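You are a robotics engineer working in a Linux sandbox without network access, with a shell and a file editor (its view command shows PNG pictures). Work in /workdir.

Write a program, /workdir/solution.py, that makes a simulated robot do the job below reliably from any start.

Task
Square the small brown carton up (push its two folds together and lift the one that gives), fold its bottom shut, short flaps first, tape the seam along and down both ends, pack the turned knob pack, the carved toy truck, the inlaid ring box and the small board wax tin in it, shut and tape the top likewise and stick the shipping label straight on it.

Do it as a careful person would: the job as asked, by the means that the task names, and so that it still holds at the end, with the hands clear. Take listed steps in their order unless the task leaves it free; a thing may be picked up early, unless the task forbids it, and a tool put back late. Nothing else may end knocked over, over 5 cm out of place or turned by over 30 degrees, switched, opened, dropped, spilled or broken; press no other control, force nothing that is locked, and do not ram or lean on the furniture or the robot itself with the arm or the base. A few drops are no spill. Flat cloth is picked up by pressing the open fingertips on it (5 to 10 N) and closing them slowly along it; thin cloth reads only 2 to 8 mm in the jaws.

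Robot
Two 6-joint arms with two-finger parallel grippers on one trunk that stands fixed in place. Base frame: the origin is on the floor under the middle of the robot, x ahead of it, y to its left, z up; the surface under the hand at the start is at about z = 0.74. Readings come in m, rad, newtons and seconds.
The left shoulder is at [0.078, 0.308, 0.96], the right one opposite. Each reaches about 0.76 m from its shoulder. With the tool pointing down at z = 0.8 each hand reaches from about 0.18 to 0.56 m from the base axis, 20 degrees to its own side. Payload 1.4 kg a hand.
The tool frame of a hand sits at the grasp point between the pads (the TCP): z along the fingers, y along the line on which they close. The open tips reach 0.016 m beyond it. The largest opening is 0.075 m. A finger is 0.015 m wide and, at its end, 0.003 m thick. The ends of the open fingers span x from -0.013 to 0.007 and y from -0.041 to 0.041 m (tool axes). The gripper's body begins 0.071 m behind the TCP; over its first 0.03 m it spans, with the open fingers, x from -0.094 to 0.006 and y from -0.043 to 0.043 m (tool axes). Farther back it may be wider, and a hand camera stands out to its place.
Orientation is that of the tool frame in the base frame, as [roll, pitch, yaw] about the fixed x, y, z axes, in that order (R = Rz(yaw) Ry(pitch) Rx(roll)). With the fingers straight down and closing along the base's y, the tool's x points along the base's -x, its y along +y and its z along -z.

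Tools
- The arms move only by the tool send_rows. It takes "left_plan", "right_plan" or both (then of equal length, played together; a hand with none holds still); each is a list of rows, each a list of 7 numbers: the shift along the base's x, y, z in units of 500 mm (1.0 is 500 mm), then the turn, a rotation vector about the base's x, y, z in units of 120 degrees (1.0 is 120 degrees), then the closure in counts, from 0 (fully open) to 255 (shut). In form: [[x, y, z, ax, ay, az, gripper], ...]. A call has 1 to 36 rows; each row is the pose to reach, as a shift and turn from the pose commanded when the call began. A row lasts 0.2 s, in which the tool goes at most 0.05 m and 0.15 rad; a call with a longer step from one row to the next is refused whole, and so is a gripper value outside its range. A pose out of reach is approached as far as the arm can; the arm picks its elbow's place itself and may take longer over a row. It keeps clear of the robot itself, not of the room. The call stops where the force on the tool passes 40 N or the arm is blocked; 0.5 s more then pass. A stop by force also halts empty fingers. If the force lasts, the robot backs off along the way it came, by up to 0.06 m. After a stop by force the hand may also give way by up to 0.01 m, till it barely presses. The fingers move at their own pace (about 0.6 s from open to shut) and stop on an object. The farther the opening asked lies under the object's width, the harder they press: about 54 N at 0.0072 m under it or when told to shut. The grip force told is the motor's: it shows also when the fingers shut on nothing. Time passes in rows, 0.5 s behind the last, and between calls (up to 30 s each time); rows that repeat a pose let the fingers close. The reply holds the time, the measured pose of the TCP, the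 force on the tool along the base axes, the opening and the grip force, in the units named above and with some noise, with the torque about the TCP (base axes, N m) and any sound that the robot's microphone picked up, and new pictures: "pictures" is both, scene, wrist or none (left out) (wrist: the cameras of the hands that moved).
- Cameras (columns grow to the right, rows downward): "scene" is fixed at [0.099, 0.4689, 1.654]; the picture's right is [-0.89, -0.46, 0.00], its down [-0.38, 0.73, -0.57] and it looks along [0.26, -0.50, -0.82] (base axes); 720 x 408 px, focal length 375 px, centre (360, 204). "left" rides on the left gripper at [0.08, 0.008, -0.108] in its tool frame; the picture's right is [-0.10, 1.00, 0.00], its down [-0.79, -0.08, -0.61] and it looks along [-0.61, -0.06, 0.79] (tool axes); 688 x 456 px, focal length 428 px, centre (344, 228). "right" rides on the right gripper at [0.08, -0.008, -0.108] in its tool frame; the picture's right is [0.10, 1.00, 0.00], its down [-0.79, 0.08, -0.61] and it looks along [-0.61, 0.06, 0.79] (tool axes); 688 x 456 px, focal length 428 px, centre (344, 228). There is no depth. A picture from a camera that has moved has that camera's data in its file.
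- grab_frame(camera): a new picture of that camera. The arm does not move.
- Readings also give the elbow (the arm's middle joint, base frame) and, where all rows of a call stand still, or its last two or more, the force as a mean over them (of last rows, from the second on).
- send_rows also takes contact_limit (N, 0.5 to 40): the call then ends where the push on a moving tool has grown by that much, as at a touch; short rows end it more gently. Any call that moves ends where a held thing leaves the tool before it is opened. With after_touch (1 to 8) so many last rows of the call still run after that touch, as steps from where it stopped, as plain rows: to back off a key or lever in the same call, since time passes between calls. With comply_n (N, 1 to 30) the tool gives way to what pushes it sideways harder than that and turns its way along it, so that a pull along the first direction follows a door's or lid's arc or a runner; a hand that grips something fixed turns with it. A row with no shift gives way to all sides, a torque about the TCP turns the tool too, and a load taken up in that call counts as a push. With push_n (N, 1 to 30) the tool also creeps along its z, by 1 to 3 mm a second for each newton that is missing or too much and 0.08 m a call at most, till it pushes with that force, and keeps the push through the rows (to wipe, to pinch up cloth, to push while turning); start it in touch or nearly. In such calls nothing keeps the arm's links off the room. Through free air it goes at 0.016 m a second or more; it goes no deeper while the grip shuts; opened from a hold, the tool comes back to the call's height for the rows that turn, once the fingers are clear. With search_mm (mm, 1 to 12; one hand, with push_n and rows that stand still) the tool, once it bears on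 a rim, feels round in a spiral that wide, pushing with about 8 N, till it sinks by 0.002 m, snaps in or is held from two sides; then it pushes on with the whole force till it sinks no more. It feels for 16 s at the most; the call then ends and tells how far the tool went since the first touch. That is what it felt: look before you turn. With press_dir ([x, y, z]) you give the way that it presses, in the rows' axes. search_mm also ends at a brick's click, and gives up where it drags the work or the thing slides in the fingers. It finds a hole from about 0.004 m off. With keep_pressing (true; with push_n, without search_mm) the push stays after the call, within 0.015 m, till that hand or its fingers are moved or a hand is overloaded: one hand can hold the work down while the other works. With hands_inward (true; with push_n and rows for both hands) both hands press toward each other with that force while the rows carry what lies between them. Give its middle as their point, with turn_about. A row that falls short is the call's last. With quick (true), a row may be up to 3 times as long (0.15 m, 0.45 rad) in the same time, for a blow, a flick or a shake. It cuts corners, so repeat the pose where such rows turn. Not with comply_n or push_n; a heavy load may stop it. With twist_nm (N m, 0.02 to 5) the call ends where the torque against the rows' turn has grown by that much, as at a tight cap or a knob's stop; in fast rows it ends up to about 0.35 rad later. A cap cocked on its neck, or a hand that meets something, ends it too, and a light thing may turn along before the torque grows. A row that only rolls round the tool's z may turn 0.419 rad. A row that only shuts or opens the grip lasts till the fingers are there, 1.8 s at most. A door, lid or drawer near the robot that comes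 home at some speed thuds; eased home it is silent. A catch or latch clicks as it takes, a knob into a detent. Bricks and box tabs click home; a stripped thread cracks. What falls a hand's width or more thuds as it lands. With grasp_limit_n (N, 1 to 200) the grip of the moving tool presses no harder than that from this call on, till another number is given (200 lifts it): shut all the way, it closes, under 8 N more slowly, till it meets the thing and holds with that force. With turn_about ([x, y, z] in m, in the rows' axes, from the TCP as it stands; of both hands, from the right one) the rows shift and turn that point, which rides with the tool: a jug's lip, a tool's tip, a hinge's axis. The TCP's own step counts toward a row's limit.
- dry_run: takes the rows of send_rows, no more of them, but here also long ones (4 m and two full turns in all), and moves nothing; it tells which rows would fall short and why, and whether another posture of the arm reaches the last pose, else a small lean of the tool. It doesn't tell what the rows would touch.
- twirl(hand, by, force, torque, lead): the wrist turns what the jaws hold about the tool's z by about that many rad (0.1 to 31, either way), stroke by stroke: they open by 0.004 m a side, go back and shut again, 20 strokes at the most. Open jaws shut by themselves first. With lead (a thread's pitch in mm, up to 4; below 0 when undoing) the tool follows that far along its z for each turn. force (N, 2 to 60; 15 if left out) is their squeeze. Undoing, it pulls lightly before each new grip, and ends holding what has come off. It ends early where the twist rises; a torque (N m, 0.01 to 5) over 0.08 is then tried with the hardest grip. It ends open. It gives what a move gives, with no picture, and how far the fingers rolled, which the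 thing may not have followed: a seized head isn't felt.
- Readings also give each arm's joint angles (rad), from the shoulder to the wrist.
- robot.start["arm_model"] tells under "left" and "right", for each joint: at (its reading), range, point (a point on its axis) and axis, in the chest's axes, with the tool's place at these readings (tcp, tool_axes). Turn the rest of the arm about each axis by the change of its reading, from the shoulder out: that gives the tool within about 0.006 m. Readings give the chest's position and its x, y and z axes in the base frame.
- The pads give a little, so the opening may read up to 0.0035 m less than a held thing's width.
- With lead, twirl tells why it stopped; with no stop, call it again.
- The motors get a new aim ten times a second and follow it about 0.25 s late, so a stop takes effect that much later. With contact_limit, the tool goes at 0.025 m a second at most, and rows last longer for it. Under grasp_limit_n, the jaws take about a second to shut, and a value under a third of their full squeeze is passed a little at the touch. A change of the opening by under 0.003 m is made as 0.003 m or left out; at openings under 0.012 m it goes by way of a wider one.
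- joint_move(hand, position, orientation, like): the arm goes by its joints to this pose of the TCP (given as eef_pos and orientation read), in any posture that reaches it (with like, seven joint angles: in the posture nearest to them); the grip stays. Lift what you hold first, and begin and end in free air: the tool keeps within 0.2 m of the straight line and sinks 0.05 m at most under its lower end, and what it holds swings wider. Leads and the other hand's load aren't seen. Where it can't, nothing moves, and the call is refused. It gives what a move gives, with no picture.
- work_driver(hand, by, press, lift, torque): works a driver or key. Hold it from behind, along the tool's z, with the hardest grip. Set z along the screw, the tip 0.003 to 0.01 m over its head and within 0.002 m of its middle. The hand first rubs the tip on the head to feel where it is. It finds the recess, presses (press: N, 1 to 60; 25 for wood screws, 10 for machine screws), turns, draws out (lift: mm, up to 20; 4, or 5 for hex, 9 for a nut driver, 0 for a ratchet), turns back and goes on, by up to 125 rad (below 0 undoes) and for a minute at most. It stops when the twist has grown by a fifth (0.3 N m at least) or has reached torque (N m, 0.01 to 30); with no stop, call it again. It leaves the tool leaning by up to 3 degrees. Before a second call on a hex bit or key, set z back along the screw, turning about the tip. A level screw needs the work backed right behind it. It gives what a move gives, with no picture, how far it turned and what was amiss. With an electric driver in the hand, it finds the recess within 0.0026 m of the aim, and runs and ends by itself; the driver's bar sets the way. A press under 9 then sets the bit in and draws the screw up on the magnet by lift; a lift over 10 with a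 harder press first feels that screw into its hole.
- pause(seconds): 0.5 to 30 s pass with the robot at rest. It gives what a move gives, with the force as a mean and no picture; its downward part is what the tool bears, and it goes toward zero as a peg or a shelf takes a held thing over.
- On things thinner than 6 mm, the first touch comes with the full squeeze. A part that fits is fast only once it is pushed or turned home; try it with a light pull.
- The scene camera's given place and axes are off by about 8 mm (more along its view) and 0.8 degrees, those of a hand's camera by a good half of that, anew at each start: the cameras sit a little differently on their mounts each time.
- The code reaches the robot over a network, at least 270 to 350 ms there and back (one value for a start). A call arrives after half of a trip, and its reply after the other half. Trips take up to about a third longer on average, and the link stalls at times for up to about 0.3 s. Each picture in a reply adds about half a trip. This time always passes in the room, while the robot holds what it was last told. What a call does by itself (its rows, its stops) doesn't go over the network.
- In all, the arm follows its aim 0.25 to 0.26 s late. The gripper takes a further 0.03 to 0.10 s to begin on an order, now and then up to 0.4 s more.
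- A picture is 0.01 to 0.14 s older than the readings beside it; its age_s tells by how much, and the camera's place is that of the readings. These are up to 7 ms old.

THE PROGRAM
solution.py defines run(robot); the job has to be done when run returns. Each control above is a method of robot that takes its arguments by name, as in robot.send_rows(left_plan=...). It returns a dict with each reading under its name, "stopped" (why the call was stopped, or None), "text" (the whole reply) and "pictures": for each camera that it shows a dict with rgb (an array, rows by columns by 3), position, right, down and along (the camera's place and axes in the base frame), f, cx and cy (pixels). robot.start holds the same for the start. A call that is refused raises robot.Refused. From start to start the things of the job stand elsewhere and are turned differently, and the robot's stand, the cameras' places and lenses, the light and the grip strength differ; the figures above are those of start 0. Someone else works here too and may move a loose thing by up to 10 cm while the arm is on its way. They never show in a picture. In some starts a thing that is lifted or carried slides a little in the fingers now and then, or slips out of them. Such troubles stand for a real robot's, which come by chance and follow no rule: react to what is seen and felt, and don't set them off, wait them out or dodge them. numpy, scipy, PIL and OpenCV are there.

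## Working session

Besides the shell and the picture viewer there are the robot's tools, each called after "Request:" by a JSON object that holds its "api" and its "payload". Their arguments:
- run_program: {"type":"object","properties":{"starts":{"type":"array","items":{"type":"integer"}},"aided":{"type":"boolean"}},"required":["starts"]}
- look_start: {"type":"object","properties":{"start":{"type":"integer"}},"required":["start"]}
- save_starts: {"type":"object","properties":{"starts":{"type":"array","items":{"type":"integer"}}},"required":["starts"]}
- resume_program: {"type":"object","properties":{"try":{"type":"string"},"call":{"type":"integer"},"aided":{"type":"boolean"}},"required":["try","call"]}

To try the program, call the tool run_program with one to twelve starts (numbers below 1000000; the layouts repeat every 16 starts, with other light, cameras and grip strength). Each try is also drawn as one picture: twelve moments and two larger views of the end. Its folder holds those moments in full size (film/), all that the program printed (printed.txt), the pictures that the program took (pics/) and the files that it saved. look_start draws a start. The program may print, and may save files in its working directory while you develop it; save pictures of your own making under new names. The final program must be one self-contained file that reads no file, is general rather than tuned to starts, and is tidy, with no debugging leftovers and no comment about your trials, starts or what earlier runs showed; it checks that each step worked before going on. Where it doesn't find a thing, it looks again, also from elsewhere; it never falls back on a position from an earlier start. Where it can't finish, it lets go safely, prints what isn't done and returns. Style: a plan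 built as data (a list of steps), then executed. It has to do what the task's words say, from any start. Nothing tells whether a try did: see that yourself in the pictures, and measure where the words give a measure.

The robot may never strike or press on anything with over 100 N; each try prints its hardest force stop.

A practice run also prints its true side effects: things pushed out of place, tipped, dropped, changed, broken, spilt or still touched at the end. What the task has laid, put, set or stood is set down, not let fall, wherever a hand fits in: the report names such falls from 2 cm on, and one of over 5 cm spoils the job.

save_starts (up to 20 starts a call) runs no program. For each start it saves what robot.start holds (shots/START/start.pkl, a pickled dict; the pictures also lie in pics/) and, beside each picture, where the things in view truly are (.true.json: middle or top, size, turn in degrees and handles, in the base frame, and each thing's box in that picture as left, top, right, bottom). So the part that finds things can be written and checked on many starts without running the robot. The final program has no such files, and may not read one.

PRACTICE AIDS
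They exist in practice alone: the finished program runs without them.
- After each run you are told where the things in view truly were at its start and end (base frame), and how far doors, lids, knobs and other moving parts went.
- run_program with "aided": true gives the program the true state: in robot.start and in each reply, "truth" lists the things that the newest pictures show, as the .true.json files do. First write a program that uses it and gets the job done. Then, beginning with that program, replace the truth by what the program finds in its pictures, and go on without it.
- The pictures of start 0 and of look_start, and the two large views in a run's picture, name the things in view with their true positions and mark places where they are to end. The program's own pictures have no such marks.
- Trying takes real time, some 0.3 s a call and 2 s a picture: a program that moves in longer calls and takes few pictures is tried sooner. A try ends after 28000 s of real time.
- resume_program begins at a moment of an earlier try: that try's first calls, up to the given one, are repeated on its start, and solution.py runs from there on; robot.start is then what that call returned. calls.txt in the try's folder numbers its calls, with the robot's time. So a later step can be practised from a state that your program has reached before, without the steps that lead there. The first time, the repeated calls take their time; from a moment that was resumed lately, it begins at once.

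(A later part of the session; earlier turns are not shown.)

```bash
cd /workdir; cat fin/i_carton.py fin/j_seal.py fin/k_pack.py
```

```text
# ---------------------------------------------------------------- squaring the carton

CREASE_SETS = 7         # seconds for which a crease is held, so that it springs back less


def fixtures(job): return job.room('carton', 'gun', *GOODS)


def arrange(job):
    """Chooses where on the table each piece of work is done."""
    plans = []
    for start in ((), (0.41, -0.26, -100, 0.38, -0.2, -35), (0.38, -0.2, -80, 0.35, -0.17, -45)):
        plans.append(Arrangement.suited(fixtures(job), start, known={}))
        if plans[-1].left_over < 2.2: break
    job.layout = min(plans, key=lambda plan: plan.left_over)
    job.layout.known.clear()
    job.log_layout(plans)


def fit_to_square(job):
    return job.hold(Squaring).left_over < 1.2 and job.hold(Raising, carton=job.carton.but(skew=90), goal=job.layout.standing).left_over < 1.2


def make_room(job, *holds):
    """Moves away what stands in the way of these holds and of the layout's work that is still to come."""
    planned = [hold for _, hold in job.layout.holds()][2 * (not job.carton.lying):]
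    clear_away(job, Sweep(*planned, *holds).points, ('gun', *GOODS))


def slide(job, kind, goal, will_do):
    """Slides the carton under both fingertips until it is at goal, or near it where will_do says that it will do."""
    for _ in range(8):
        off = job.carton.spot - goal
        if (norm(off[:2]) < 0.01 and abs(off[2]) < 3) or (norm(off[:2]) < 0.03 and abs(off[2]) < 10 and will_do(job)): return
        make_room(job, job.hold(kind, fixtures(job), goal=goal))
        hold = job.hold(kind, goal=goal)
        job.gather({hand: hold.press(hand, 0, 30) for hand in HANDS})
        job.play({hand: [hold.press(hand, 0, 8), hold.press(hand, 0, 0, 1)] for hand in HANDS}, step=5, hold=2)
        shares, ways = np.linspace(0, hold.part, 9), {hand: [] for hand in HANDS}
        for hand, (last, share) in itertools.product(HANDS, zip(shares, shares[1:])):
            step = hold.press(hand, share).p - hold.press(hand, last).p
            ways[hand].append(hold.press(hand, share, 0, 1, hold.PULL * step / (norm(step) + 0.0002)))
        job.play(ways, step=8, hold=2)
        for _ in range(3):
            misses = {hand: (hold.press(hand, hold.part).p - arm.pose()[0]) * V(1, 1, 0) for hand, arm in job.arms.items()}
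            job.log_text(str([fmt(m[:2] * 1000) for m in misses.values()]))
            if max(map(norm, misses.values())) < 0.005: break
            ways = {hand: [hold.press(hand, hold.part, 0, 0, ways[hand][-1].F + 130 * miss)] for hand, miss in misses.items()}
            job.play(ways, hold=2)
        job.play({hand: hold.press(hand, hold.part, 0, 0.7).but(p=arm.pose()[0]) for hand, arm in job.arms.items()})
        job.withdraw({hand: hold.press(hand, hold.part, 40) for hand in HANDS})
        job.carton = job.carton.but(spot=hold.spot(hold.part))
        job.see_carton()
    raise Trouble('the carton does not slide into place')


def pin_lower_layer(job, hold):
    """Feels with the left fingertip for the narrow ledge by which the lower layer juts out, and presses on it."""
    def height(y):
        trace, job.trace = job.trace, False
        job.move({'left': [job.left.goal().back(0, 14), hold.pin(y - 5, 22)]}, step=12)
        job.move({'left': [hold.pin(y - 2, 13), hold.pin(y, 7), hold.pin(y, 7, 4)]}, step=4, hold=1)
        job.trace = trace
        return (job.left.pose()[0][2] - TABLE) * 1000

    def on_ledge(z): return 1.3 < z - np.median(heights[:3]) < 4.8

    y, heights = -137, [height(-139), height(-137)]
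    while y < -108 and heights[-1] < np.median(heights[:3]) + 4.8 and not all(map(on_ledge, heights[-3:])):
        y += 2; heights.append(height(y))
    job.log_text(f'ledge {y} {fmt(heights, 1)}')
    for back in (0, 2, 3.5, 1, 5):
        if on_ledge(height(y - back) if back else heights[-1]):
            job.move({'left': hold.pin(y - back, 6, 11)}, hold=1)
            job.log_text(f'  {back} {(job.left.pose()[0][2] - TABLE) * 1000:.1f}')
            return True
    return False


def push_over(job, hold):
    """Lifts the far fold with the right fingertip and pushes it over, as far as it takes to spring back upright."""
    job.move({'right': [hold.fold(0, 0, 18).back(0, 5), hold.fold(0, 0, 15).but(F=-1.5 * UP)]}, step=4, hold=1)
    floor = UP * (job.right.pose()[0][2] - TABLE - 0.001)
    def arc(angles, push): return {'right': [way.but(p=way.p + floor) for way in (hold.fold(angle, push) for angle in angles)]}

    job.move(arc([0], 2), step=4, hold=1)
    job.move(arc((3, 6, 12, 20, 30), 3), step=8)
    job.move(arc((45, 60, 75, 90, 105, 120, hold.OVER), 3), step=12)
    job.call('pause', seconds=CREASE_SETS)
    job.move(arc((120, 105, 90, 75, 60), 0), step=12)


def square(job):
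    """Pins the lower layer, lifts the far fold and pushes it past upright, so that the carton springs back to square."""
    for _ in range(4):
        if job.carton.skew > 75: return
        if job.carton.skew < 20: slide(job, Dragging, job.layout.flat, fit_to_square)
        make_room(job)
        flat, hold = job.carton, job.hold(Squaring)
        job.gather({'left': hold.pin(-146, 30), 'right': hold.fold(0, 0, 22).back(0, 25)})
        if pin_lower_layer(job, hold):
            push_over(job, hold)
            job.carton = job.carton.but(skew=90)
        job.withdraw({'left': job.left.goal().back(45, 10)})
        job.see_carton(otherwise=[flat])
    raise Trouble('the carton does not open')


def stand_up(job):
    """Pinches the lying carton's upper flap and stands the carton on its other end."""
    if not job.carton.lying: return
    make_room(job)
    hold, lying = job.hold(Raising, goal=job.layout.standing), job.carton
    job.rest('right')
    job.gather({'left': hold.pinch(0, 44).back(60)})
    job.move({'left': hold.pinch(0, 44)}, step=15, hold=1)
    job.move({'left': hold.pinch(0, 0)}, hold=3)
    if not 1.2 < job.left.gap < 6: raise Trouble('the flap is not between the fingers')
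    job.move({'left': [hold.pinch(angle) for angle in range(10, 91, 10)]}, step=12, turn=0.08, hold=1)
    job.move({'left': hold.pinch(90, 40)}, hold=2)
    job.withdraw({'left': hold.pinch(90, 40).back(55)})
    job.carton = job.carton.but(spot=hold.goal, lying=False)
    job.see_carton(otherwise=[lying])
    if job.carton.lying: raise Trouble('the carton does not stand')


def lay_down(job):
    """Lays the carton that stands on its open end on its side."""
    if job.carton.lying: return
    slide(job, Turning, job.layout.tipping, lambda job: job.hold(Tipping, goal=job.layout.laid).left_over < 1.5)
    hold, standing = job.hold(Tipping, goal=job.layout.laid), job.carton
    def both(*step): return {hand: hold.squeeze(hand, *step) for hand in HANDS}

    job.gather(both(0, 0, 30))
    job.play(both(0, 0, 12), step=10)
    job.play(both(0, 2), step=6, hold=1)
    job.play(both(0, 7), hold=2)
    job.play({hand: [hold.squeeze(hand, angle, 7) for angle in range(15, 91, 15)] for hand in HANDS}, step=12, turn=0.08, hold=1)
    job.play({hand: [hold.squeeze(hand, 90), hold.squeeze(hand, 90, 0, 20)] for hand in HANDS}, step=10, hold=1)
    job.withdraw({hand: hold.squeeze(hand, 90, 0, 25).back(20, 40) for hand in HANDS})
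    job.carton = Carton(hold.goal, skew=90, lower=standing.upper)
    job.see_carton(otherwise=[standing])
    if not job.carton.lying: raise Trouble('the carton does not tip over')

# ---------------------------------------------------------------- shutting and taping an end

def press_in(job, hold, shear):
    """Pushes both flaps in by stages, each with the force that the last one took. False where a flap catches.

    While the flaps pass the rim, shear pulls the carton square, so that they fit between its walls.
    """
    efforts, lifts, angles = V(1, 1), V(0, 0), V(-90, -90)
    for _ in range(24):
        before, (angles, felt, sunk) = angles, np.transpose([hold.felt(hand, arm) for hand, arm in job.arms.items()])
        job.log_fold(angles, felt, sunk)
        blocked = (felt > 1.7) & (angles > 72) & (angles < before + 4)
        if all(angles > hold.DEEP - 4 - 14 * blocked): return True
        if any(blocked & (angles < hold.DEEP - 18)) or np.ptp(angles) > 60: break
        if angles.mean() > 12: efforts = np.clip(0.3 * efforts + 0.7 * felt, 0.8, 1.6)
        lifts = np.clip(lifts + 0.7 * sunk, 0, 12)
        goals = np.minimum(np.maximum(angles, 0) + 13, min(max(angles.min(), 0) + 28, hold.DEEP))
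        job.move({hand: hold.push(hand, goal, effort, 0, shear * (65 < goal < 115), lift)
                  for hand, goal, effort, lift in zip(HANDS, goals, efforts, lifts)}, step=5)
    return False


def fold_pair(job, kind, springs_to):
    """Pushes two facing flaps well past where they are to stay, and holds them there while their creases set."""
    hold = job.hold(kind)
    def pushes(*steps): return {hand: [hold.push(hand, *step) for step in steps] for hand in HANDS}

    job.gather({hand: hold.push(hand, 0, 0, 24).back(0, 30) for hand in HANDS})
    job.move(pushes((0, 0, 24), (0, 0, 5)), step=15)
    for shear in hold.SHEARS:
        done = press_in(job, hold, shear)
        if done: break
        job.move(pushes((80, 0.8), (62, 0.4)), step=8)
    job.call('pause', seconds=CREASE_SETS)
    job.move(pushes(*[(angle,) for angle in np.linspace(hold.DEEP, springs_to - 12, 4)[1:]]), step=15)
    job.withdraw({hand: arm.goal().back(0, 60) for hand, arm in job.arms.items()})
    job.carton = hold.folded(springs_to)
    flaps = list(hold.FLAPS.values())
    job.see_carton(otherwise=[job.carton.but(upper=np.where(np.isin(range(4), missed), 8, job.carton.upper)) for missed in (flaps, *flaps)])
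    if not done or job.carton.upper[flaps].min() < 0.7 * springs_to: raise Trouble('a flap does not stay folded')


def up_and_over(job, hold):
    """Rolls the gun up the near wall, and on till it is felt to have gone over the edge."""
    end, push = hold.END, V(-5.5, 0, 0)
    job.play({'right': [hold.roller(end, hold.LOW), hold.roller(end, hold.LOW, push)],
              'left': [hold.shut(0, 40, V(0, 0, -16)), hold.shut(0, 40, V(3, 0, -16))]}, step=8, hold=3)
    job.play({'right': hold.roller(end, 34, push)}, step=6)
    wall = hold.miss(job.right)[0]
    if abs(wall + hold.GIVE) > 16: raise Trouble('the roller does not meet the wall where it should')
    hold.off = V(wall + hold.GIVE, 0, 0)
    for down in range(26, -20, -5):
        job.play({'right': hold.roller(end, down, 0.8 * push)}, step=5)
        if hold.miss(job.right)[0] < -hold.GIVE - 5: break
    else:
        raise Trouble('the roller does not get over the edge')
    job.play({'right': [hold.roller(end - 16, 0, V(-2, 0, -1)), hold.roller(end - 20, 0, V(-0.5, 0, -6))],
              'left': hold.shut(0, 40, V(0, 0, -16))}, step=4, hold=1)


def over_and_down(job, hold):
    """Lets the roller over the far edge, rolls it down that wall and tips the gun till its blade cuts the tape."""
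    end, push = -hold.END, V(5.5, 0, 0)
    hold.off = hold.off + UP * (hold.miss(job.right)[2] + hold.GIVE - 2)
    job.play({'right': [hold.roller(end + 8, 1, -3 * UP), hold.roller(end - 10, 8), hold.roller(end - 10, 31)]}, step=6)
    job.play({'right': hold.roller(end, 31, push), 'left': hold.steady(0, V(-3, 0, -16))}, hold=3)
    if hold.miss(job.right)[0] > 25: raise Trouble('the roller does not meet the wall where it should')
    job.play({'right': hold.roller(end, hold.LOW, push)}, step=5)
    job.play({'right': hold.roller(end, hold.LOW, push, hold.CUT)}, turn=0.04, hold=1)
    job.play({'right': [hold.roller(end, hold.LOW, ZERO, hold.CUT), hold.roller(end - 22, hold.LOW, ZERO, hold.CUT)],
              'left': hold.steady(0, V(0, 0, -16))}, step=8)


def lay_tape(job):
    hold, press = job.hold(Taping), -6 * UP
    job.go('left', hold.shut(62, 75)); job.settle('left')
    job.travel('right', hold.roller(hold.END + 25, hold.LOW), job.boxes('gun'), turn=0.08); job.settle('right')
    job.play({'left': [hold.shut(30, 75, -3 * UP), hold.shut(10, 60, -8 * UP), hold.shut(0, 40, -14 * UP)]}, step=10, hold=3)
    up_and_over(job, hold)
    job.play({'right': hold.roller(hold.PAUSE, 0, press)}, step=7)
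    job.carton = job.carton.but(upper=[90] * 4)
    job.withdraw({'left': hold.shut(25, 40)})
    job.play({'left': [hold.steady(30), hold.steady(3), hold.steady(0, -16 * UP)]}, step=10, hold=1)
    job.play({'right': [hold.roller(x, 0, press) for x in (0, -55, -103)]}, step=8)
    over_and_down(job, hold)
    job.withdraw({'left': hold.steady(50)})
    job.rest('left', boxes=job.boxes('gun'))
    job.withdraw({'right': hold.roller(-hold.END - 22, -45, ZERO, hold.CUT)})


def check_tape(job):
    """Looks for the tape all along the seam and well down both end walls."""
    views = job.see_carton(otherwise=[job.carton.but(upper=(50, 84, 50, 84))])
    at, rim = job.carton.frame, job.carton.rim
    for hand, end in (('left', -1), ('right', 1)):
        views += job.tour(hand, [at(end * LENGTH / 2, 0, rim - 25)], job.boxes(), (0.16, 0.3), at.along(end, 0, 1.1))
    places = [(at(x, 0, rim + BOARD), UP) for x in range(-90, 91, 45)]
    places += [(at(end * (LENGTH / 2 + BOARD), 0, rim - down), at.along(end)) for end in (-1, 1) for down in (14, 34)]
    contrasts = V(*[tape_contrast(views, place, at.along(0, 1), facing) for place, facing in places])
    job.log_tape(contrasts, views)
    if job.carton.upper.min() < 80 or (contrasts < 0.1).any(): raise Trouble('the tape does not lie as it should')


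def tape(job):
    lay_gun_ready(job, Sweep(*[hold for _, hold in job.layout.holds()][2:]))
    pick(job, 'gun', lambda: (0, 'right', GUN_GRIP))
    lay_tape(job)
    set_down(job, 'right')
    check_tape(job)

# ---------------------------------------------------------------- packing

# The hand only just fits into the carton. A slot gives the thing's x and y there, the hand's lean along and across
# the carton that keeps it off the walls, and where on the thing it is held: how far along and how high.
SLOTS = {'knob pack': (-14, 42, -4, 22, 10, 32), 'toy truck': (-13, -20, 0, 2, 5, 34),
         'ring box': (68, 46, 38, 23, 0, 34), 'wax tin': (67, -26, 33, -7, -2, 28)}
INSIDE, OVER_FLAPS = 65, 200    # mm above a slot


def held_at(name): return V(SLOTS[name][4], 0, SLOTS[name][5])


def in_slot(carton, name, gap=None, up=0, aside=ZERO):
    """The waypoint at which a held thing stands on one of its bottom edges in its slot, or up mm on the way there."""
    at, slot = carton.frame, V(*SLOTS[name][:4])
    x, y, lean, cant = between(slot, V(slot[0], 10, max(slot[2], 5), 8), np.interp(up, (INSIDE, OVER_FLAPS), (0, 1)))
    edge = V(0, math.copysign(GOODS[name][1] / 2, cant), 0)
    return Way(at(*V(x, y, 2 * BOARD + up) + aside - edge + Rx(cant) @ (edge + held_at(name))), at.R @ Rx(cant) @ tool(0, lean), gap, pt=ZERO)


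def packing_take(job, name):
    """A function that gives the awkwardness, hand and grip of the best way to take a thing from a spot into its slot."""
    room, about, takes = job.room(name), job.room(name, 'carton'), grips(name, SLOTS[name][2:3], held_at(name))
    inside = {hand: norm([about.strain({hand: in_slot(job.carton, name, 30, up)}) for up in (0, INSIDE, OVER_FLAPS)]) for hand in HANDS}
    hands = [hand for hand in HANDS if inside[hand] < max(3, min(inside.values()) + 0.1)]
    return lambda spot: min(((inside[hand] + awkwardness(room, hand, name, spot, grip), hand, grip) for hand in hands for grip in takes), key=lambda t: t[0])


def hand_over(job, name):
    """Moves a thing to where a hand that reaches its slot can take it: first between the arms, then to the right one."""
    def move(about, further): return best_move(job, name, free_spots(job, name, about, range(-180, 180, 30)), further)

    def direct():
        take = packing_take(job, name)
        return lambda spot: take(spot)[0]

    def by_right():
        at_once, room = direct(), job.room(name)
        return lambda spot: min(at_once(spot), 2.5 + min(awkwardness(room, 'right', name, spot, grip) for grip in grips(name, (10, 30))))

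    middle = V(max(0.28, job.near + 0.05), 0.12)
    if by_right()(job.spots[name]) > 4.5 and move(middle, by_right())[0] > 5.5:
        clear_away(job, on_table(*middle).origin + np.vstack([disc(r, 20) for r in (20, 50)]) / 1000, [other for other in GOODS if other != name])
    for about, further in ((middle, by_right), (V(0.33, -0.2), direct)):
        job.log_text(f'{name} {further.__name__} {further()(job.spots[name]):.1f}')
        if further()(job.spots[name]) > 4.5: carry(job, name, lambda: move(about, further()))


def lower_in(job, name, hand):
    """Lowers the thing in a hand into its slot and lets it go. Where it meets something, it tries beside that."""
    arm, outward = job.arms[hand], np.sign(V(*SLOTS[name][:2], 0))
    def way(*step): return in_slot(job.carton, name, *step)

    for aside in (ZERO, outward * 6, outward * V(-6, -6, 0), outward * V(-6, 6, 0)):
        job.move({hand: way(None, OVER_FLAPS, aside)}, step=20, hold=1); job.settle(hand)
        job.move({hand: way(None, INSIDE, aside)}, step=12, hold=1); job.settle(hand)
        job.move({hand: way(None, 3, aside)}, step=6, hold=1)
        job.log_text(f'{name} miss {fmt(job.carton.frame.local(arm.pose(ZERO)[0]) - job.carton.frame.local(way(None, 3, aside).p))}')
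        if arm.pose(ZERO)[0][2] < way(None, 15).p[2] or not arm.holds(): break
    arm.release()
    job.move({hand: way(None, -2, aside)}, step=4, hold=1)
    job.move({hand: way(min(arm.gap + 10, 75), 0, aside)}, hold=3)
    job.move({hand: [way(None, INSIDE, aside), way(None, OVER_FLAPS)]}, step=14)


def fell_in(job, name):
    """Looks for a thing that has slipped out of the hand, and tells whether it lies in the carton."""
    def off_opening(): return outside(job.carton.frame.local(on_table(*job.spots[name]).origin)[:2], V(LENGTH, WIDTH) / 2)
    try:
        job.find(name)
    except Trouble:
        if off_opening() < 60: return True
        raise
    return off_opening() < 0


def pack(job, name):
    def choose():
        hand_over(job, name)
        return packing_take(job, name)(job.spots[name])

    for _ in range(4):
        hand, _ = pick(job, name, choose)
        kept = bring(job, name, hand, in_slot(job.carton, name, None, OVER_FLAPS))
        if kept: lower_in(job, name, hand)
        if kept or fell_in(job, name):
            del job.spots[name]
            return job.see_carton(hand)
    raise Trouble(f'the {name} keeps slipping')
```

```bash
cd /workdir; cat fin/l_label.py fin/z_plan.py; cat tools/L.py tools/ed.py tools/dr.py
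```

```text
# ---------------------------------------------------------------- labelling

def labelling(job, room, spot):
    holds = [Labelling.suited(room, carton=job.carton.but(spot=spot), feeder=job.spots['feeder'], roll=roll) for roll in (90, -90)]
    return min(holds, key=lambda hold: hold.left_over)


def make_way_to_label(job):
    """Slides the carton aside where it stands too near the feeder."""
    tried = []
    for aside in np.arange(0, 0.13, 0.025):
        tried.append(labelling(job, fixtures(job), job.carton.spot - V(0, aside, 0)))
        if tried[-1].left_over < 1: break
    hold = min(tried, key=lambda hold: hold.left_over)
    slide(job, Turning, hold.carton.spot, lambda job: labelling(job, fixtures(job), job.carton.spot).left_over < 1.2)


def peel(job, hold):
    """Pinches the label's end and peels it off the feeder."""
    for _ in range(3):
        views = list(job.tour('left', [on_table(*hold.feeder)(0, -30, LABEL_HEIGHT)] * 2, job.boxes(), (0.2, 0.28)))
        spot, share = fit_label(views, hold.feeder, (14, 8, 4))
        if share < 0.6: spot = feeder(views + [job.eyes.look('scene')])
        job.log_text(f'label {spot is not None and fmt(spot * V(1000, 1000, 1))} {share:.2f}')
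        if spot is None: continue
        job.spots['feeder'] = hold.feeder = spot
        job.gather({'left': hold.peel(0, 30).back(40)})
        job.move({'left': hold.peel(0, 30)}, step=8, hold=1); job.settle('left')
        job.move({'left': hold.peel(0)}, hold=3)
        job.log_text(f'gap {job.left.gap:.2f}')
        if 0.1 < job.left.gap < 1: return job.move({'left': [hold.peel(share) for share in (0.25, 0.5, 1)]}, step=5, hold=1)
        job.move({'left': hold.peel(0, 30)}, hold=2)
        job.withdraw({'left': hold.peel(0, 30).back(45)}, step=8)
    raise Trouble('the label cannot be taken')


def straighten(job, hold):
    """Holds the label over the carton, and takes out what it is seen to hang askew or aside."""
    x = V(hold.HALF - LABEL[1] * cos(55), 0, job.carton.rim + LABEL[1] * sin(55), 0, 45)
    for _ in range(2):
        job.go('left', hold.lay(55)); job.settle('left')
        views = [view for side in (0.1, 0.7) for view in
                 job.tour('right', hold.hanging(x)[0][:1], job.boxes() + hold.hanging(x), (0.2, 0.32), job.carton.frame.along(side, -0.5, 1))]
        seen, share = fit_outline(views, hold.hanging, x, V(8, 8, 8, 8, 6), (20, 12, 6, 4), field=paper)
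        job.log_hang(seen - x, share, views, hold.hanging(seen))
        if share < 0.4 or (abs(seen[1]) < 9 and abs(seen[3]) < 3): return
        hold.aside, hold.askew = hold.aside + seen[1], hold.askew + seen[3]
    job.move({'left': hold.lay(55)}, step=8, hold=1)


def dab(job, hold, x, y, force=6):
    job.move({'right': hold.dab(x, y, 12)})
    job.move({'right': [hold.dab(x, y, 3), hold.dab(x, y, 0, force)]}, step=5, hold=2)


def label(job):
    hold = labelling(job, job.room('carton'), job.carton.spot)
    job.log_hold(hold)
    job.rest('right')
    peel(job, hold)
    straighten(job, hold)
    job.move({'left': [hold.lay(angle) for angle in (40, 25, 7)]}, step=5, hold=1)
    job.go('right', hold.dab(25, 0, 25))
    dab(job, hold, 25, 0)
    job.move({'left': hold.lay(7, 14)}, hold=2)
    job.withdraw({'left': hold.lay(7, 14).back(35)}, step=5)
    job.withdraw({'right': hold.dab(25, 0, 30)})
    job.rest('left')


def press_label(job):
    """Presses the whole label down, from the end that is stuck already to the one that was held."""
    hold = labelling(job, job.room('carton'), job.carton.spot)
    def seen():
        views = job.see_carton('right')
        return fit_outline(views, hold.hanging, V(-hold.HALF, 0, job.carton.rim + BOARD, 0, 0), V(10, 10, 0.5, 8, 0.5), (24, 14, 6, 4), field=paper)

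    (start, aside, _, askew, _), share = seen()
    if share < 0.5: raise Trouble('the label is not to be seen on the carton')
    hold.carton = job.carton
    job.go('right', hold.dab(45, 0, 25))
    for k, along in enumerate(np.linspace(LABEL[1] - 9, 7, 7)):
        for across in (-26, 0, 26)[::(-1) ** k]:
            x, y, _ = V(start, aside, 0) + Rz(askew) @ V(along, across, 0)
            dab(job, hold, x, y)
            job.move({'right': hold.dab(x, y, 10)})
    job.withdraw({'right': job.right.goal().back(0, 40)})
    x, share = seen()
    job.log_text(f'label lies {fmt(x, 1)} {share:.2f}')
    if share < 0.5 or abs(x[3]) > 8: raise Trouble('the label does not lie straight')

# ---------------------------------------------------------------- the plan

def sealing(end):
    return [(f'fold the short {end} flaps', fold_pair, ShortFolding, 84),
            (f'fold the long {end} flaps', fold_pair, LongFolding, 50),
            (f'tape the {end}', tape)]


PLAN = [('look the table over', survey),
        ('choose where to work', arrange),
        ('square the carton up', square),
        ('stand it bottom up', stand_up),
        *sealing('bottom'),
        ('lay it on its side', lay_down),
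        ('stand it on its bottom', stand_up),
        *[(f'pack the {name}', pack, name) for name in GOODS],
        *sealing('top'),
        ('make way to the label', make_way_to_label),
        ('stick the label on', label),
        ('press the label down', press_label),
        ('put the tape gun back', return_gun),
        ('take the hands clear', Job.rest)]
TRIES = 3


def let_go(job):
    """Draws both hands back from the work, and sets down what they hold."""
    for hand, arm in job.arms.items():
        arm.reset()
        if 1 < arm.gap < 10: job.move({hand: Way(gap=30)}, hold=2)
    job.withdraw({hand: arm.goal().back(0 if arm.holds() else 25, 45) for hand, arm in job.arms.items()}, step=10)
    for hand, arm in job.arms.items():
        if arm.holds(): set_down(job, hand)
    if job.layout: job.rest()


def succeeds(job, step, *args):
    try:
        step(job, *args)
    except (Trouble, job.robot.Refused) as trouble:
        job.trouble = str(trouble)
        job.log_text(f'TROUBLE #{job.n} {step.__name__}: {trouble}')
        return False
    return True


def work(job, step, *args):
    """Does a step of the plan. After trouble it lets go, looks at the carton afresh and tries again."""
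    for _ in range(TRIES):
        if succeeds(job, step, *args): return True
        succeeds(job, let_go)
        if job.layout: succeeds(job, Job.see_carton)
    return False


def run(robot):
    job = Job(robot)
    for k, (what, *step) in enumerate(PLAN):
        if not work(job, *step):
            print(f'Could not {what}: {job.trouble}. Not done:', '; '.join(later for later, *_ in PLAN[k:]))
            return
    print('The carton is packed, taped and labelled.')
import glob,sys,os
TOOLS=1;sys.path.insert(0,'/workdir/tools')
exec(''.join(open(f).read() for f in sorted(glob.glob('/workdir/fin/*.py'))+['/workdir/src/devtail.py']))
def save(ims,cols,scale=1,name='a'):
    ims=[cv2.resize(np.ascontiguousarray(i),None,fx=scale,fy=scale,interpolation=cv2.INTER_AREA) for i in ims];h=max(i.shape[0] for i in ims);w=max(i.shape[1] for i in ims)
    S=np.zeros((h*-(-len(ims)//cols),w*cols,3),'uint8')
    for k,i in enumerate(ims):S[k//cols*h:k//cols*h+i.shape[0],k%cols*w:k%cols*w+i.shape[1]]=i
    cv2.imwrite(f'/workdir/pics/{name}.png',S[...,::-1])
def drawn(v,boxes,im=None,col=(255,0,255)):
    im=v.rgb.copy() if im is None else im;m,n=outline(v,boxes,0.004)
    if len(m):
        for u in v.px(on_edges(corners(boxes),m)):
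            x,y=np.round(u).astype(int)
            if 0<=y<im.shape[0] and 0<=x<im.shape[1]:im[y,x]=col
    return im
def views_of(run,job,first=0,last=1e9):
    """Views rebuilt from a run's pictures (the other arm is taken to be at rest)."""
    import json,types
    out=[];ref={}
    for f in sorted(glob.glob(f'/workdir/runs/{run}/pics/*.png'),key=lambda f:int(os.path.basename(f).split('_')[0])):
        if not first<=int(os.path.basename(f).split('_')[0])<=last: continue
        j=json.load(open(f[:-4]+'.json'));cam=f[:-4].split('_')[-1];j['rgb']=cv2.imread(f)[...,::-1].copy()
        arms={h:types.SimpleNamespace(q_read=REST[h].solve(h)[0],gap=75) for h in HANDS};v=View(cam,j,arms)
        if cam in HANDS:
            R=v.R@camera_axes(cam).T;v.arms[cam]=(ik(cam,v.p-R@CAMERA_AT[cam],R)[0],0.075)
        out.append(job.eyes.refresh(v))
    return out
def sub(p,*pairs):
    p='/workdir/'+p; s=open(p).read()
    for a,b in zip(pairs[::2],pairs[1::2]):
        assert s.count(a)==1,(p,a,s.count(a)); s=s.replace(a,b)
    open(p,'w').write(s)
def cut(p,start,end,new):
    p='/workdir/'+p; s=open(p).read(); i=s.index(start); j=s.index(end,i) if end else len(s)
    open(p,'w').write(s[:i]+new+s[j:])
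# dry run of steps FIRST..LAST from a saved state, with an ideal robot
exec(open('/workdir/tools/L.py').read());import dry2
job=load_state(f'/workdir/runs/{sys.argv[1]}/s{sys.argv[2]}.pkl');st=dict(time_s=0)
for h,a in job.arms.items(): st.update({h+'_eef_pos':a.sent[0],h+'_orientation':Rotation.from_matrix(a.sent[1]).as_euler('xyz'),h+'_finger_gap':0.0026})
job.robot=dry2.R(st);job.reply=st;job.see_carton=lambda *a,**k:[];job.eyes.look=lambda c:None;job.spot_of=lambda name,*a:job.spots[name];T1=Arm.take;Arm.take=lambda s,r:(T1(s,r),setattr(s,'gap',25))[0];job.settle=lambda *a,**k:None
if not hasattr(job.layout,'choices'): job.layout.choices=None
if len(sys.argv)>4: exec(open(sys.argv[4]).read())
for k,(what,step,*args) in enumerate(PLAN):
    if int(sys.argv[2])<=k<=int(sys.argv[3]): step(job,*args);print(k,what,round(job.reply['time_s']))
```

```bash
cd /workdir; cat fin/d_see.py
```

```text
# ---------------------------------------------------------------- seeing

HUES = {    # range of hue in degrees, and range of colour strength
    'card': (50, 74, 0.2, 0.6), 'tan': (50, 88, 0.17, 0.62), 'brown': (18, 48, 0.24, 1.2), 'red': (-14, 18, 0.4, 3),
    'green': (120, 178, 0.18, 3), 'blue': (200, 265, 0.25, 3)}


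def whiteness(rgb):
    """The colour of the table in a picture: that of its bluest part."""
    pixels = rgb[::3, ::3].reshape(-1, 3).astype(float)
    bright = pixels[(pixels[:, 2] >= np.percentile(pixels[:, 2], 85)) & (pixels.max(1) < 250)]
    white = np.median(bright if len(bright) else pixels, 0) + 2
    return white / white.max()


def grown(mask, pixels): return cv2.dilate(mask.astype('uint8'), np.ones((2 * pixels + 1,) * 2, 'uint8')) > 0


class View:
    """A picture, with the place of its camera and the arms as they were read."""

    def __init__(self, camera, picture, arms):
        self.camera, self.rgb, self.f = camera, picture['rgb'], picture['f']
        self.centre = V(picture['cx'] - 0.5, picture['cy'] - 0.5)
        u, _, vt = np.linalg.svd(np.array([picture['right'], picture['down'], picture['along']]).T)
        self.told = self.p, self.R = V(*picture['position']), u @ vt
        self.arms = {hand: (arm.q_read, arm.gap / 1000) for hand, arm in arms.items()}

    def place(self, mount, offsets):
        """Corrects the camera's place by the error of its mount and by the arms' joint offsets."""
        p, R = self.told; R = R @ rotv(mount[3:]); p = p + R @ mount[:3]
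        self.offsets = offsets
        if self.camera in HANDS:
            q = self.arms[self.camera][0]
            (p0, R0), (p1, R1) = fk(self.camera, q), fk(self.camera, q + offsets[self.camera])
            p, R = p1 + R1 @ R0.T @ (p - p0), R1 @ R0.T @ R
        self.p, self.R = p, R

    def develop(self, white):
        """Works out brightness, hue and colour strength against the table's colour, and what the robot hides."""
        rgb = (cv2.GaussianBlur(self.rgb.astype('float32'), (0, 0), 0.7) + 2) / white.astype('float32')
        self.hidden = self.robot_mask()
        rgb /= np.percentile(rgb.max(2)[~self.hidden], 88)
        red, green, blue = np.moveaxis(rgb + 0.01, 2, 0)
        a, b = np.log(red / green), np.log(green / blue)
        self.light, self.strength, self.hue = rgb.max(2), np.hypot(a, b), (np.degrees(np.arctan2(b, a)) + 60) % 360 - 60
        self.brown = np.clip((red - blue) / (red + green + blue + 0.05) / 0.16, 0, 1)

    def px(self, X):
        v = (np.asarray(X) - self.p) @ self.R
        return v[..., :2] / np.maximum(v[..., 2:], 0.01) * self.f + self.centre

    def ray(self, uv):
        uv = (np.asarray(uv, float) - self.centre) / self.f
        return np.concatenate([uv, np.ones_like(uv[..., :1])], -1) @ self.R.T

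    def on_level(self, uv, z):
        d = self.ray(uv)
        return self.p + d * ((z - self.p[2]) / np.minimum(d[..., 2:], -0.01))

    def cover(self, *clouds):
        """The pixels within the outlines of clouds of points."""
        mask = np.zeros(self.rgb.shape[:2], 'uint8')
        for X in clouds:
            X = X[(X - self.p) @ self.R[:, 2] > 0.02]
            if len(X) > 2: cv2.fillConvexPoly(mask, cv2.convexHull(np.clip(self.px(X), -2e4, 2e4).astype('int32')), 1)
        return mask > 0

    def robot_mask(self):
        clouds, own = [skin([SHELF], 0.05), skin([(V(-0.06, 0, 1.3), LEVEL, V(0.04, 0.04, 0.45))], 0.05)], []
        for hand, (q, gap) in self.arms.items():
            p, R, P, _ = chain(hand, q + self.offsets[hand])
            fingers = [p + finger_points(gap, side) @ R.T for side in (-1, 1)]
            if hand == self.camera:
                own = fingers
                continue
            motor = links(hand, q + self.offsets[hand])[0][-1]
            limbs = [(P[0] - UP * 0.11, P[1], 0.05), (P[1], P[2], 0.045), (P[2], P[3], 0.05), (P[3], P[4], 0.045), (P[4], motor, 0.04)]
            clouds += [np.vstack([c + BALL * r for c in np.linspace(a, b, 4)]) for a, b, r in limbs]
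            clouds += [p + part @ R.T for part in (PALM[:84], PALM[84:88], PALM[88:])] + fingers
        mask = grown(self.cover(*clouds), 4) | grown(self.cover(*own), 12)
        mask[380:] |= bool(own)
        return mask

    def colour(self, name):
        low, high, weak, strong = HUES[name]
        return (self.hue > low) & (self.hue < high) & (self.strength > weak) & (self.strength < strong) & (self.light > 0.06)

    def sample(self, field, uv, outside=np.nan):
        uv = uv.astype('float32')
        return cv2.remap(field.astype('float32'), uv[..., 0], uv[..., 1], cv2.INTER_LINEAR, borderValue=outside)

    def card(self):
        """How brown each pixel is; unknown where the robot or a coloured thing is seen."""
        other = (self.strength > 0.25) & (self.light > 0.15) & ((self.hue < 40) | (self.hue > 110) | (self.strength > 0.75))
        return np.where(self.hidden | other, np.nan, self.brown).astype('float32')


def ray_hits(origin, rays, boxes):
    """Whether each ray meets one of the boxes."""
    hit = np.zeros(len(rays), bool)
    for c, A, h in boxes:
        start, d = (origin - c) @ A, rays @ A + 1e-12
        a, b = (-h - start) / d, (h - start) / d
        enter = np.minimum(a, b).max(1)
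        hit |= (enter < np.maximum(a, b).min(1)) & (enter > 0)
    return hit


def on_edges(C, marks):
    """The points that marks (box, corner, corner, share of the way) stand for among the corners C."""
    box, i, j = marks[:, :3].astype(int).T
    return C[box, i] * (1 - marks[:, 3:]) + C[box, j] * marks[:, 3:]


def outline(view, boxes, gap=0.008):
    """Marks on the boxes' common outline in a view, and the outward normals there."""
    C = corners(boxes)
    marks = np.array([(b, i, j, (k + 0.5) / n) for b in range(len(C)) for i, j in EDGES
                      for n in [int(norm(C[b, i] - C[b, j]) / gap)] for k in range(n)])
    X = on_edges(C, marks); uv = view.px(X)
    d = view.px(on_edges(C, marks + V(0, 0, 0, 0.01))) - uv
    n = d[:, ::-1] * V(1, -1) / (norm(d, axis=1)[:, None] + 1e-9)
    a, b, far_a, far_b = (ray_hits(view.p, view.ray(uv + n * k), boxes) for k in (0.15, -0.15, 4, -4))
    good = (a != b) & (far_a == a) & (far_b == b) & ((X - view.p) @ view.R[:, 2] > 0.03)
    n[a] *= -1
    return marks[good], n[good]


def seek(view, field, uv, n, reach, width=3):
    """How far along n the field steps down from 1 to 0, whether it does, and whether it is known there."""
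    k = np.arange(-reach - width, reach + width + 1); m = 2 * reach + 1
    profile = view.sample(field, uv[:, None] + n[:, None] * k[:, None])
    drop = sum(profile[:, width - j:width - j + m] - profile[:, width + j:width + j + m] for j in range(1, width + 1)) / width
    known = np.isfinite(drop[:, reach]); drop = np.nan_to_num(drop, nan=-1)
    i = np.argmax(drop - 0.3 * np.abs(k[width:-width]) / reach, 1).clip(1, m - 2)
    a, b, c = (drop[np.arange(len(uv)), i + j] for j in (-1, 0, 1))
    return i - reach + np.clip(0.5 * (c - a) / np.maximum(2 * b - a - c, 1e-3), -1, 1), (b > 0.45) & (np.minimum(a, c) > 0), known


def softened(misses):
    """Misses made smaller the larger they are, so that a few wild ones do not lead a fit."""
    return np.sign(misses) * np.sqrt(np.log1p(np.square(misses)))


def fit_outline(views, build, x, spread, reaches, more=lambda x: [], field=View.card, likely=None):
    """Fits x so that the boxes build(x) lie on the outline of a field of the views, x staying within about spread
    of where it is likely.

    Gives x, and the share of the visible outline that then fits.
    """
    start, fields = x if likely is None else likely, [field(v) for v in views]
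    for reach in reaches:
        boxes = build(x); C = corners(boxes); found = []; seen = fitting = 0
        for view, values in zip(views, fields):
            marks, n = outline(view, boxes)
            if not len(marks): continue
            uv = view.px(on_edges(C, marks))
            mm = view.f / norm(view.p - C.mean((0, 1))) / 1000
            d, good, known = seek(view, values, uv, n, max(3, int(reach * mm)))
            found.append((view, marks[good], n[good], (uv + n * d[:, None])[good]))
            seen += known.sum(); fitting += (good & (abs(d) < max(2, 3 * mm))).sum()

        def misses(x):
            C = corners(build(x))
            pixels = np.concatenate([((v.px(on_edges(C, m)) - uv) * n).sum(1) for v, m, n, uv in found] + [more(x)])
            return np.r_[0.4 * softened(pixels / max(1, reach / 8)), (x - start) / spread]

        fit = least_squares(misses, x, max_nfev=6, x_scale=spread)
        x = fit.x
    build(x)
    return x, fitting / max(seen, 1)


GRID = np.stack(np.meshgrid(np.arange(0.05, 0.85, 0.004), np.arange(-0.8, 0.5, 0.004), [TABLE], indexing='ij'), -1)[:, :, 0]


def laid_on(view, field, X):
    """A field of a view at the points X; nan where those are not seen."""
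    return np.where((X - view.p) @ view.R[:, 2] > 0.05, view.sample(np.where(view.hidden, np.nan, field), view.px(X)), np.nan)


def votes(views, field, X=GRID):
    """The mean of a field, less a half, over the views that see the points X."""
    laid = np.array([laid_on(v, field(v), X) for v in views])
    return (np.nansum(laid - 0.5, 0) / np.maximum(np.isfinite(laid).sum(0), 1)).astype('float32')


def best_match(values, pattern, yaws):
    """The score and the spot at which pattern(x, y), in mm, matches values on GRID best."""
    u, v = np.meshgrid(*[np.arange(-62, 63) * 4.0] * 2, indexing='ij'); best = (-np.inf,)
    for yaw in yaws:
        kernel = pattern(np.stack([u * cos(yaw) + v * sin(yaw), v * cos(yaw) - u * sin(yaw)], -1)).astype('float32')
        score = cv2.filter2D(values, -1, kernel, borderType=cv2.BORDER_CONSTANT)
        best = max(best, (score.max(), score.argmax(), yaw))
    return best[0], V(*GRID.reshape(-1, 3)[best[1], :2], best[2])


def flat_carton(views):
    """The rough spot of the flat carton: the rectangle with the most card in it and the least about it."""
    def pattern(X): return 2 * (outside(X, V(185, 126)) < 0) - 1 * (outside(X, V(185, 126)) < 24)
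    score, spot = best_match(votes(views, lambda v: v.colour('card') & (v.light > 0.4)), pattern, range(-150, 30, 3))
    return shifted(spot, -75) if score > 800 else None


def fingertips(views):
    """Where a hand camera sees its open fingers' ends: pairs of tool point and pixel."""
    view, found = views[0], []
    dark = np.median([v.light for v in views], 0); p, R = fk(view.camera, view.arms[view.camera][0] + view.offsets[view.camera])
    for side in (-1, 1):
        end = V(0.007, side * 0.0393, 0.016); x, y = view.px(p + R @ end).astype(int) - 45
        window = dark[y:y + 100, x:x + 90]
        labels = cv2.connectedComponents((window < 0.5 * np.median(window[:10]) + 0.06).astype('uint8'))[1]
        rows, columns = np.nonzero((labels == np.bincount(labels[-1], labels[-1] > 0).argmax()) & (labels > 0))
        if len(rows) and rows.min() > 0: found.append((end, V(x + columns[rows < rows.min() + 4].mean(), y + rows.min() - 0.5)))
    return found


class Eyes:
    """The three cameras: the errors of their mounts, and the table's colour in each."""

    def __init__(self, bot):
        self.bot, self.white = bot, {}
        self.mounts = {camera: np.zeros(6) for camera in (*HANDS, 'scene')}

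    def place(self, view):
        view.place(self.mounts[view.camera], {hand: arm.offset for hand, arm in self.bot.arms.items()})

    def refresh(self, view):
        self.place(view); view.develop(self.white.get(view.camera, whiteness(view.rgb)))
        return view

    def look(self, camera):
        return self.refresh(View(camera, self.bot.call('grab_frame', camera=camera)['pictures'][camera], self.bot.arms))

    def calibrate(self, views, spot, reaches, landmarks=()):
        """Finds joint offsets and camera mounts from views of the flat carton and of landmarks (spot and patches).

        Gives the carton, and the share of its outline that fits.
        """
        for camera in self.mounts:
            self.white[camera] = np.median([whiteness(v.rgb) for v in views if v.camera == camera], 0)
        for view in views: self.refresh(view)
        own = {hand: [v for v in views if v.camera == hand] for hand in HANDS}
        tips = [(own[hand][0], *pair) for hand in HANDS for pair in fingertips(own[hand])]

        def build(x):
            for k, camera in enumerate(self.mounts): self.mounts[camera] = x[3 + 6 * k:9 + 6 * k]
            self.bot.left.offset, self.bot.right.offset = x[21:27], x[27:33]
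            for view in views: self.place(view)
            return Carton(x[:3]).boxes()

        def more(x):
            poses = [fk(v.camera, v.arms[v.camera][0] + v.offsets[v.camera]) for v, _, _ in tips]
            misses = [np.repeat(v.px(p + R @ end) - uv, 8) / 2 for (v, end, uv), (p, R) in zip(tips, poses)]
            misses += [p.misses(at) / p.mm for at, (_, seen) in zip(x[33:].reshape(-1, 3), landmarks) for p in seen]
            return np.concatenate([[], *misses])

        mount, loose = V(3, 3, 5, 7, 7, 7) / 1000, V(0.03, 0.03, 4)
        spread = np.r_[loose, mount, mount, mount * 2.5, [0.02, 0.02, 0.02, 0.04, 0.04, 0.04] * 2, np.tile(loose, len(landmarks))]
        spots = np.ravel([at for at, _ in landmarks])
        x = np.r_[spot, *self.mounts.values(), self.bot.left.offset, self.bot.right.offset, spots]
        x, share = fit_outline(views, build, x, spread, reaches, more, likely=np.r_[spot, np.zeros(30), spots])
        for view in views: self.refresh(view)
        for arm in self.bot.arms.values(): arm.q = arm.q_read + arm.offset
        return Carton(x[:3]), share
```

```bash
cd /workdir; ls runs | tail -12; ls runs/094_start18 | head -40; cut -c1-900 runs/094_start18/log.txt | head -70
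```

```text
091_start0
092_start0
093_start0
094_start16
094_start17
094_start18
094_start19
094_start20
094_start21
094_start22
094_start23
095_start0
calls.txt
fail.pkl
film
film.png
log.txt
peek.png
pics
printed.txt
s1.pkl
s10.pkl
s11.pkl
s12.pkl
s13.pkl
s14.pkl
s15.pkl
s16.pkl
s17.pkl
s18.pkl
s2.pkl
s3.pkl
s4.pkl
s5.pkl
s6.pkl
s7.pkl
s8.pkl
s9.pkl
solution.py
  see #37 [537 -251 -115] 0.95 n17 err[-10 11 -0]1
0 look the table over #37 cpu9 real101 
  layout [457 -100 -86] [415 -94 -41] [421 -93 -84] [428 -98 -93] [0.3]
1 choose where to work #37 cpu23 real160 
  Dragging 0.00 0.00 0 -87 -100 30 36 140 -20 8 0 | 1.2
  toy  #37 0.1 l20[501 45 -87][493 120 3]
  wax  #50 0.3 l0[354 -34 -127][373 120 -127]
  ring #62 0.1 l30[468 -56 -175][513 200 -175]
  Dragging 0.00 0.00 0 -87 -100 30 36 140 -20 8 0 | 1.2
  ['[-6 6]', '[-10 8]']
  ['[-5 5]', '[-9 6]']
  ['[-5 5]', '[-8 6]']
  see #97 [467 -100 -87] 0.96 n5 err[-7 12 -0]1
  Squaring -25 75 35 180 29 | 0.6
  Raising 1 44 17 90 0.30 0.00 0.00 | 0.0
  Squaring -25 75 35 180 29 | 0.6
  ledge -125 [5.0 4.9 5.0 5.2 5.0 6.7 7.6 7.8]
    0 5.9
  see #133 [471 -96 -87] 0.90 n5 sk90 [-2 1 0 1] err[-6 13 -0]0
2 square the carton up #133 cpu17 real458 
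  Raising 0 45 16 90 0.30 0.00 0.00 | 0.0
  see #150 [410 -87 -42] 0.82 n5 sk82 [-0 4 2 -0] err[5 13 0]0
3 stand it bottom up #150 cpu4 real514 
  ShortFolding 15 35 28 -3 -29 13 -3 -17 -108 12 | 0.6
  [-7 -5] [0.1 0.0] [2 2];  [11 11] [1.2 1.2] [4 3] 15 14;  [23 30] [0.9 0.8] [5 -2] 27 31;  [37 45] [0.9 0.7] [4 -1] 40 47;  [54 57] [0.8 0.8] [1 1] 54 60;  [71 76] [0.7 0.8] [-4 -1] 71 76;  [81 94] [1.0 0.8] [-6 -3] 81 92;  [82 116] [1.0 0.7] [-6 -7] 82 113;  [82 117] [0.9 0.9] [-5 -7] 82 114;  [82 117] [0.8 0.8] [-6 -7] 82 114;  [82 117] [0.7 0.7] [-6 -7] 82 114;  [82 117] [0.7 0.7] [-6 -7] 82 114;  [82 117] [0.7 0.7] [-6 -7] 82 114;  [82 117] [0.7 0.7] [-6 -7] 82 114;  [82 117] [0.7 0.7] [-6 -7] 82 114;  [82 117] [0.7 0.7] [-6 -7] 82 114;  [82 117] [0.7 0.7] [-6 -7] 82 114;  [82 117] [0.7 0.7] [-6 -7] 82 114;  [82 117] [0.7 0.7] [-6 -7] 82 114;  [82 117] [0.7 0.7] [-6 -7] 82 114;  [82 117] [0.7 0.7] [-6 -7] 82 114;  [82 117] [0.7 0.7] [-6 -7] 82 114;  [82 117] [0.7 0.7] [-6 -7] 82 114;  [82 117] [0.7 0.7] [-6 -7] 82 114;  [66 76] [-0.0 -0.1] [-3 -3] 66 78;  [80 102] [0.4 0.5] [-5 -7]
  TROUBLE #294 fold_pair: a flap does not stay folded
  TROUBLE #294 let_go: the right arm cannot reach [ 0.29  -0.102  1.135]
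  see #304 [409 -89 -41] 0.71 n5 sk89 [2 84 -1 84] err[4 10 0]-0
  ShortFolding 16 37 26 -4 -29 16 -4 -18 -103 8 | 0.2
  [-3 -6] [0.2 0.2] [0 5] 82 86;  [23 34] [0.1 -0.1] [-10 -1] 82 86;  [46 74] [-0.0 -0.1] [-6 -16] 82 86;  [72 99] [0.0 -0.2] [6 -15] 82 98;  [97 120] [0.4 0.1] [0 -15] 101 116;  [113 135] [0.7 0.5] [-4 -11] 120 128;  [122 146] [0.9 0.6] [-3 -10] 129 136;  [127 148] [0.9 0.6] [-4 -10] 134 138;  [131 148] [1.0 0.6] [-3 -10] 140 138;  [133 148] [1.2 0.6] [-3 -10] 140 139;  [133 148] [1.3 0.6] [-3 -10] 140 140;  [135 148] [1.4 0.6] [-2 -9] 140 141;  [135 148] [1.5 0.6] [-2 -9] 141 142;  [137 149] [1.6 0.5] [-1 -9] 141 144;  [137 149] [1.7 0.5] [-1 -9] 141 144;  [138 149] [1.7 0.5] [-0 -8] 142 146;  see #337 [422 -84 -40] 0.84 n5 sk89 [-1 84 -1 84] err[6 13 0]1
4 fold the short bottom flaps #337 cpu15 real911 
  LongFolding -1 52 35 23 -73 38 0 -45 | 0.0
  [-5 -5] [-0.1 -1.0] [3 4] 86 89;  [15 12] [0.9 0.7] [4 4] 13 12 86 89;  [35 26] [0.8 0.5] [3 6] 31 25 86 89;  [54 45] [0.8 0.5] [1 4] 49 42 87 89;  [69 66] [1.0 0.6] [-0 0] 66 63 88 89;  [89 90] [1.1 0.8] [0 -3] 89;  see #360 [423 -82 -41] 0.89 n5 sk89 [51 84 52 84] err[5 11 0]1
5 fold the long bottom flaps #360 cpu4 real984 
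  gun #360 0.3 r30[596 -592 -14][393 -560 35]
  gun #369 0.3 r30[597 -592 -14][393 -560 35]
  Taping 83 40.01 -63 28 -29 53 -38 30 -44 | 0.1
  #402 heard: rip
  #403 heard: rip
  #408 heard: rip
  #409 heard: rip
  #412 heard: rip, rip, rip
  #413 heard: rip
  #414 heard: rip
  #415 heard: rip
  #416 heard: snap
  see #437 [422 -83 -41] 0.65 n5 sk89 [90 90 90 90] err[5 12 0]-0
  tape [0.59 0.63 0.63 0.67 0.67 0.59 0.40 nan nan] bb=90 fb=90 lb=90 lW=89 rb=91 c[359 -145 866]-41/90
6 tape the bottom #439 cpu7 real1249 
  Turning 0.00 0.00 2 -76 -2 18 5 74 -3 13 4 | 0.0
  Turning 0.00 0.00 2 -76 -2 18 5 74 -3 13 4 | 0.0
  #441 NOTE None ['left hand out of reach, approached as far as the arm can: row 3 (row 3: the arm would meet the other arm; short by 0.006']
  #442 NOTE None ['left hand out of reach, approached as far as the arm can: row 1 (row 1: the arm would meet the other arm; short by 0.01 ']
  #443 NOTE None ['left hand out of reach, approached as far as the arm can: row 1 (row 1: the arm would meet the other arm; short by 0.01 ']
  TROUBLE #443 lay_down: the left hand was stopped on its way
  #444 NOTE stopped in row 2 (left hand): the arm was blocked (arm near the other arm); the commanded  []
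  see #455 [421 -83 -38] 0.68 n5 sk88 [90 90 90 90] err[7 10 0]3
  Turning 0.00 -0.00 1 -77 -1 19 3 73 -5 13 7 | 0.0
  Turning 0.00 -0.00 1 -77 -1 19 3 73 -5 13 7 | 0.0
  ['[5 2]', '[-10 -5]']
  ['[4 1]', '[-7 -3]']
  ['[0 -1]', '[-3 -1]']
  see #474 [425 -88 -53] 0.81 n5 sk88 [90 90 90 90] err[3 12 0]2
  Turning 0.00 0.00 0 -82 -1 19 -0 81 -2 11 10 | 0.0
  Turning 0.00 0.00 0 -82 -1 19 -0 81 -2 11 10 | 0.0
  ['[3 -1]', '[-7 -3]']
  ['[3 -1]', '[-7 -3]']
  ['[-0 0]', '[2 0]']
  see #491 [421 -99 -81] 0.82 n5 sk87 [90 90 90 90] err[-4 14 0]1
  Tipping 45 49 -15 | 0.0
```

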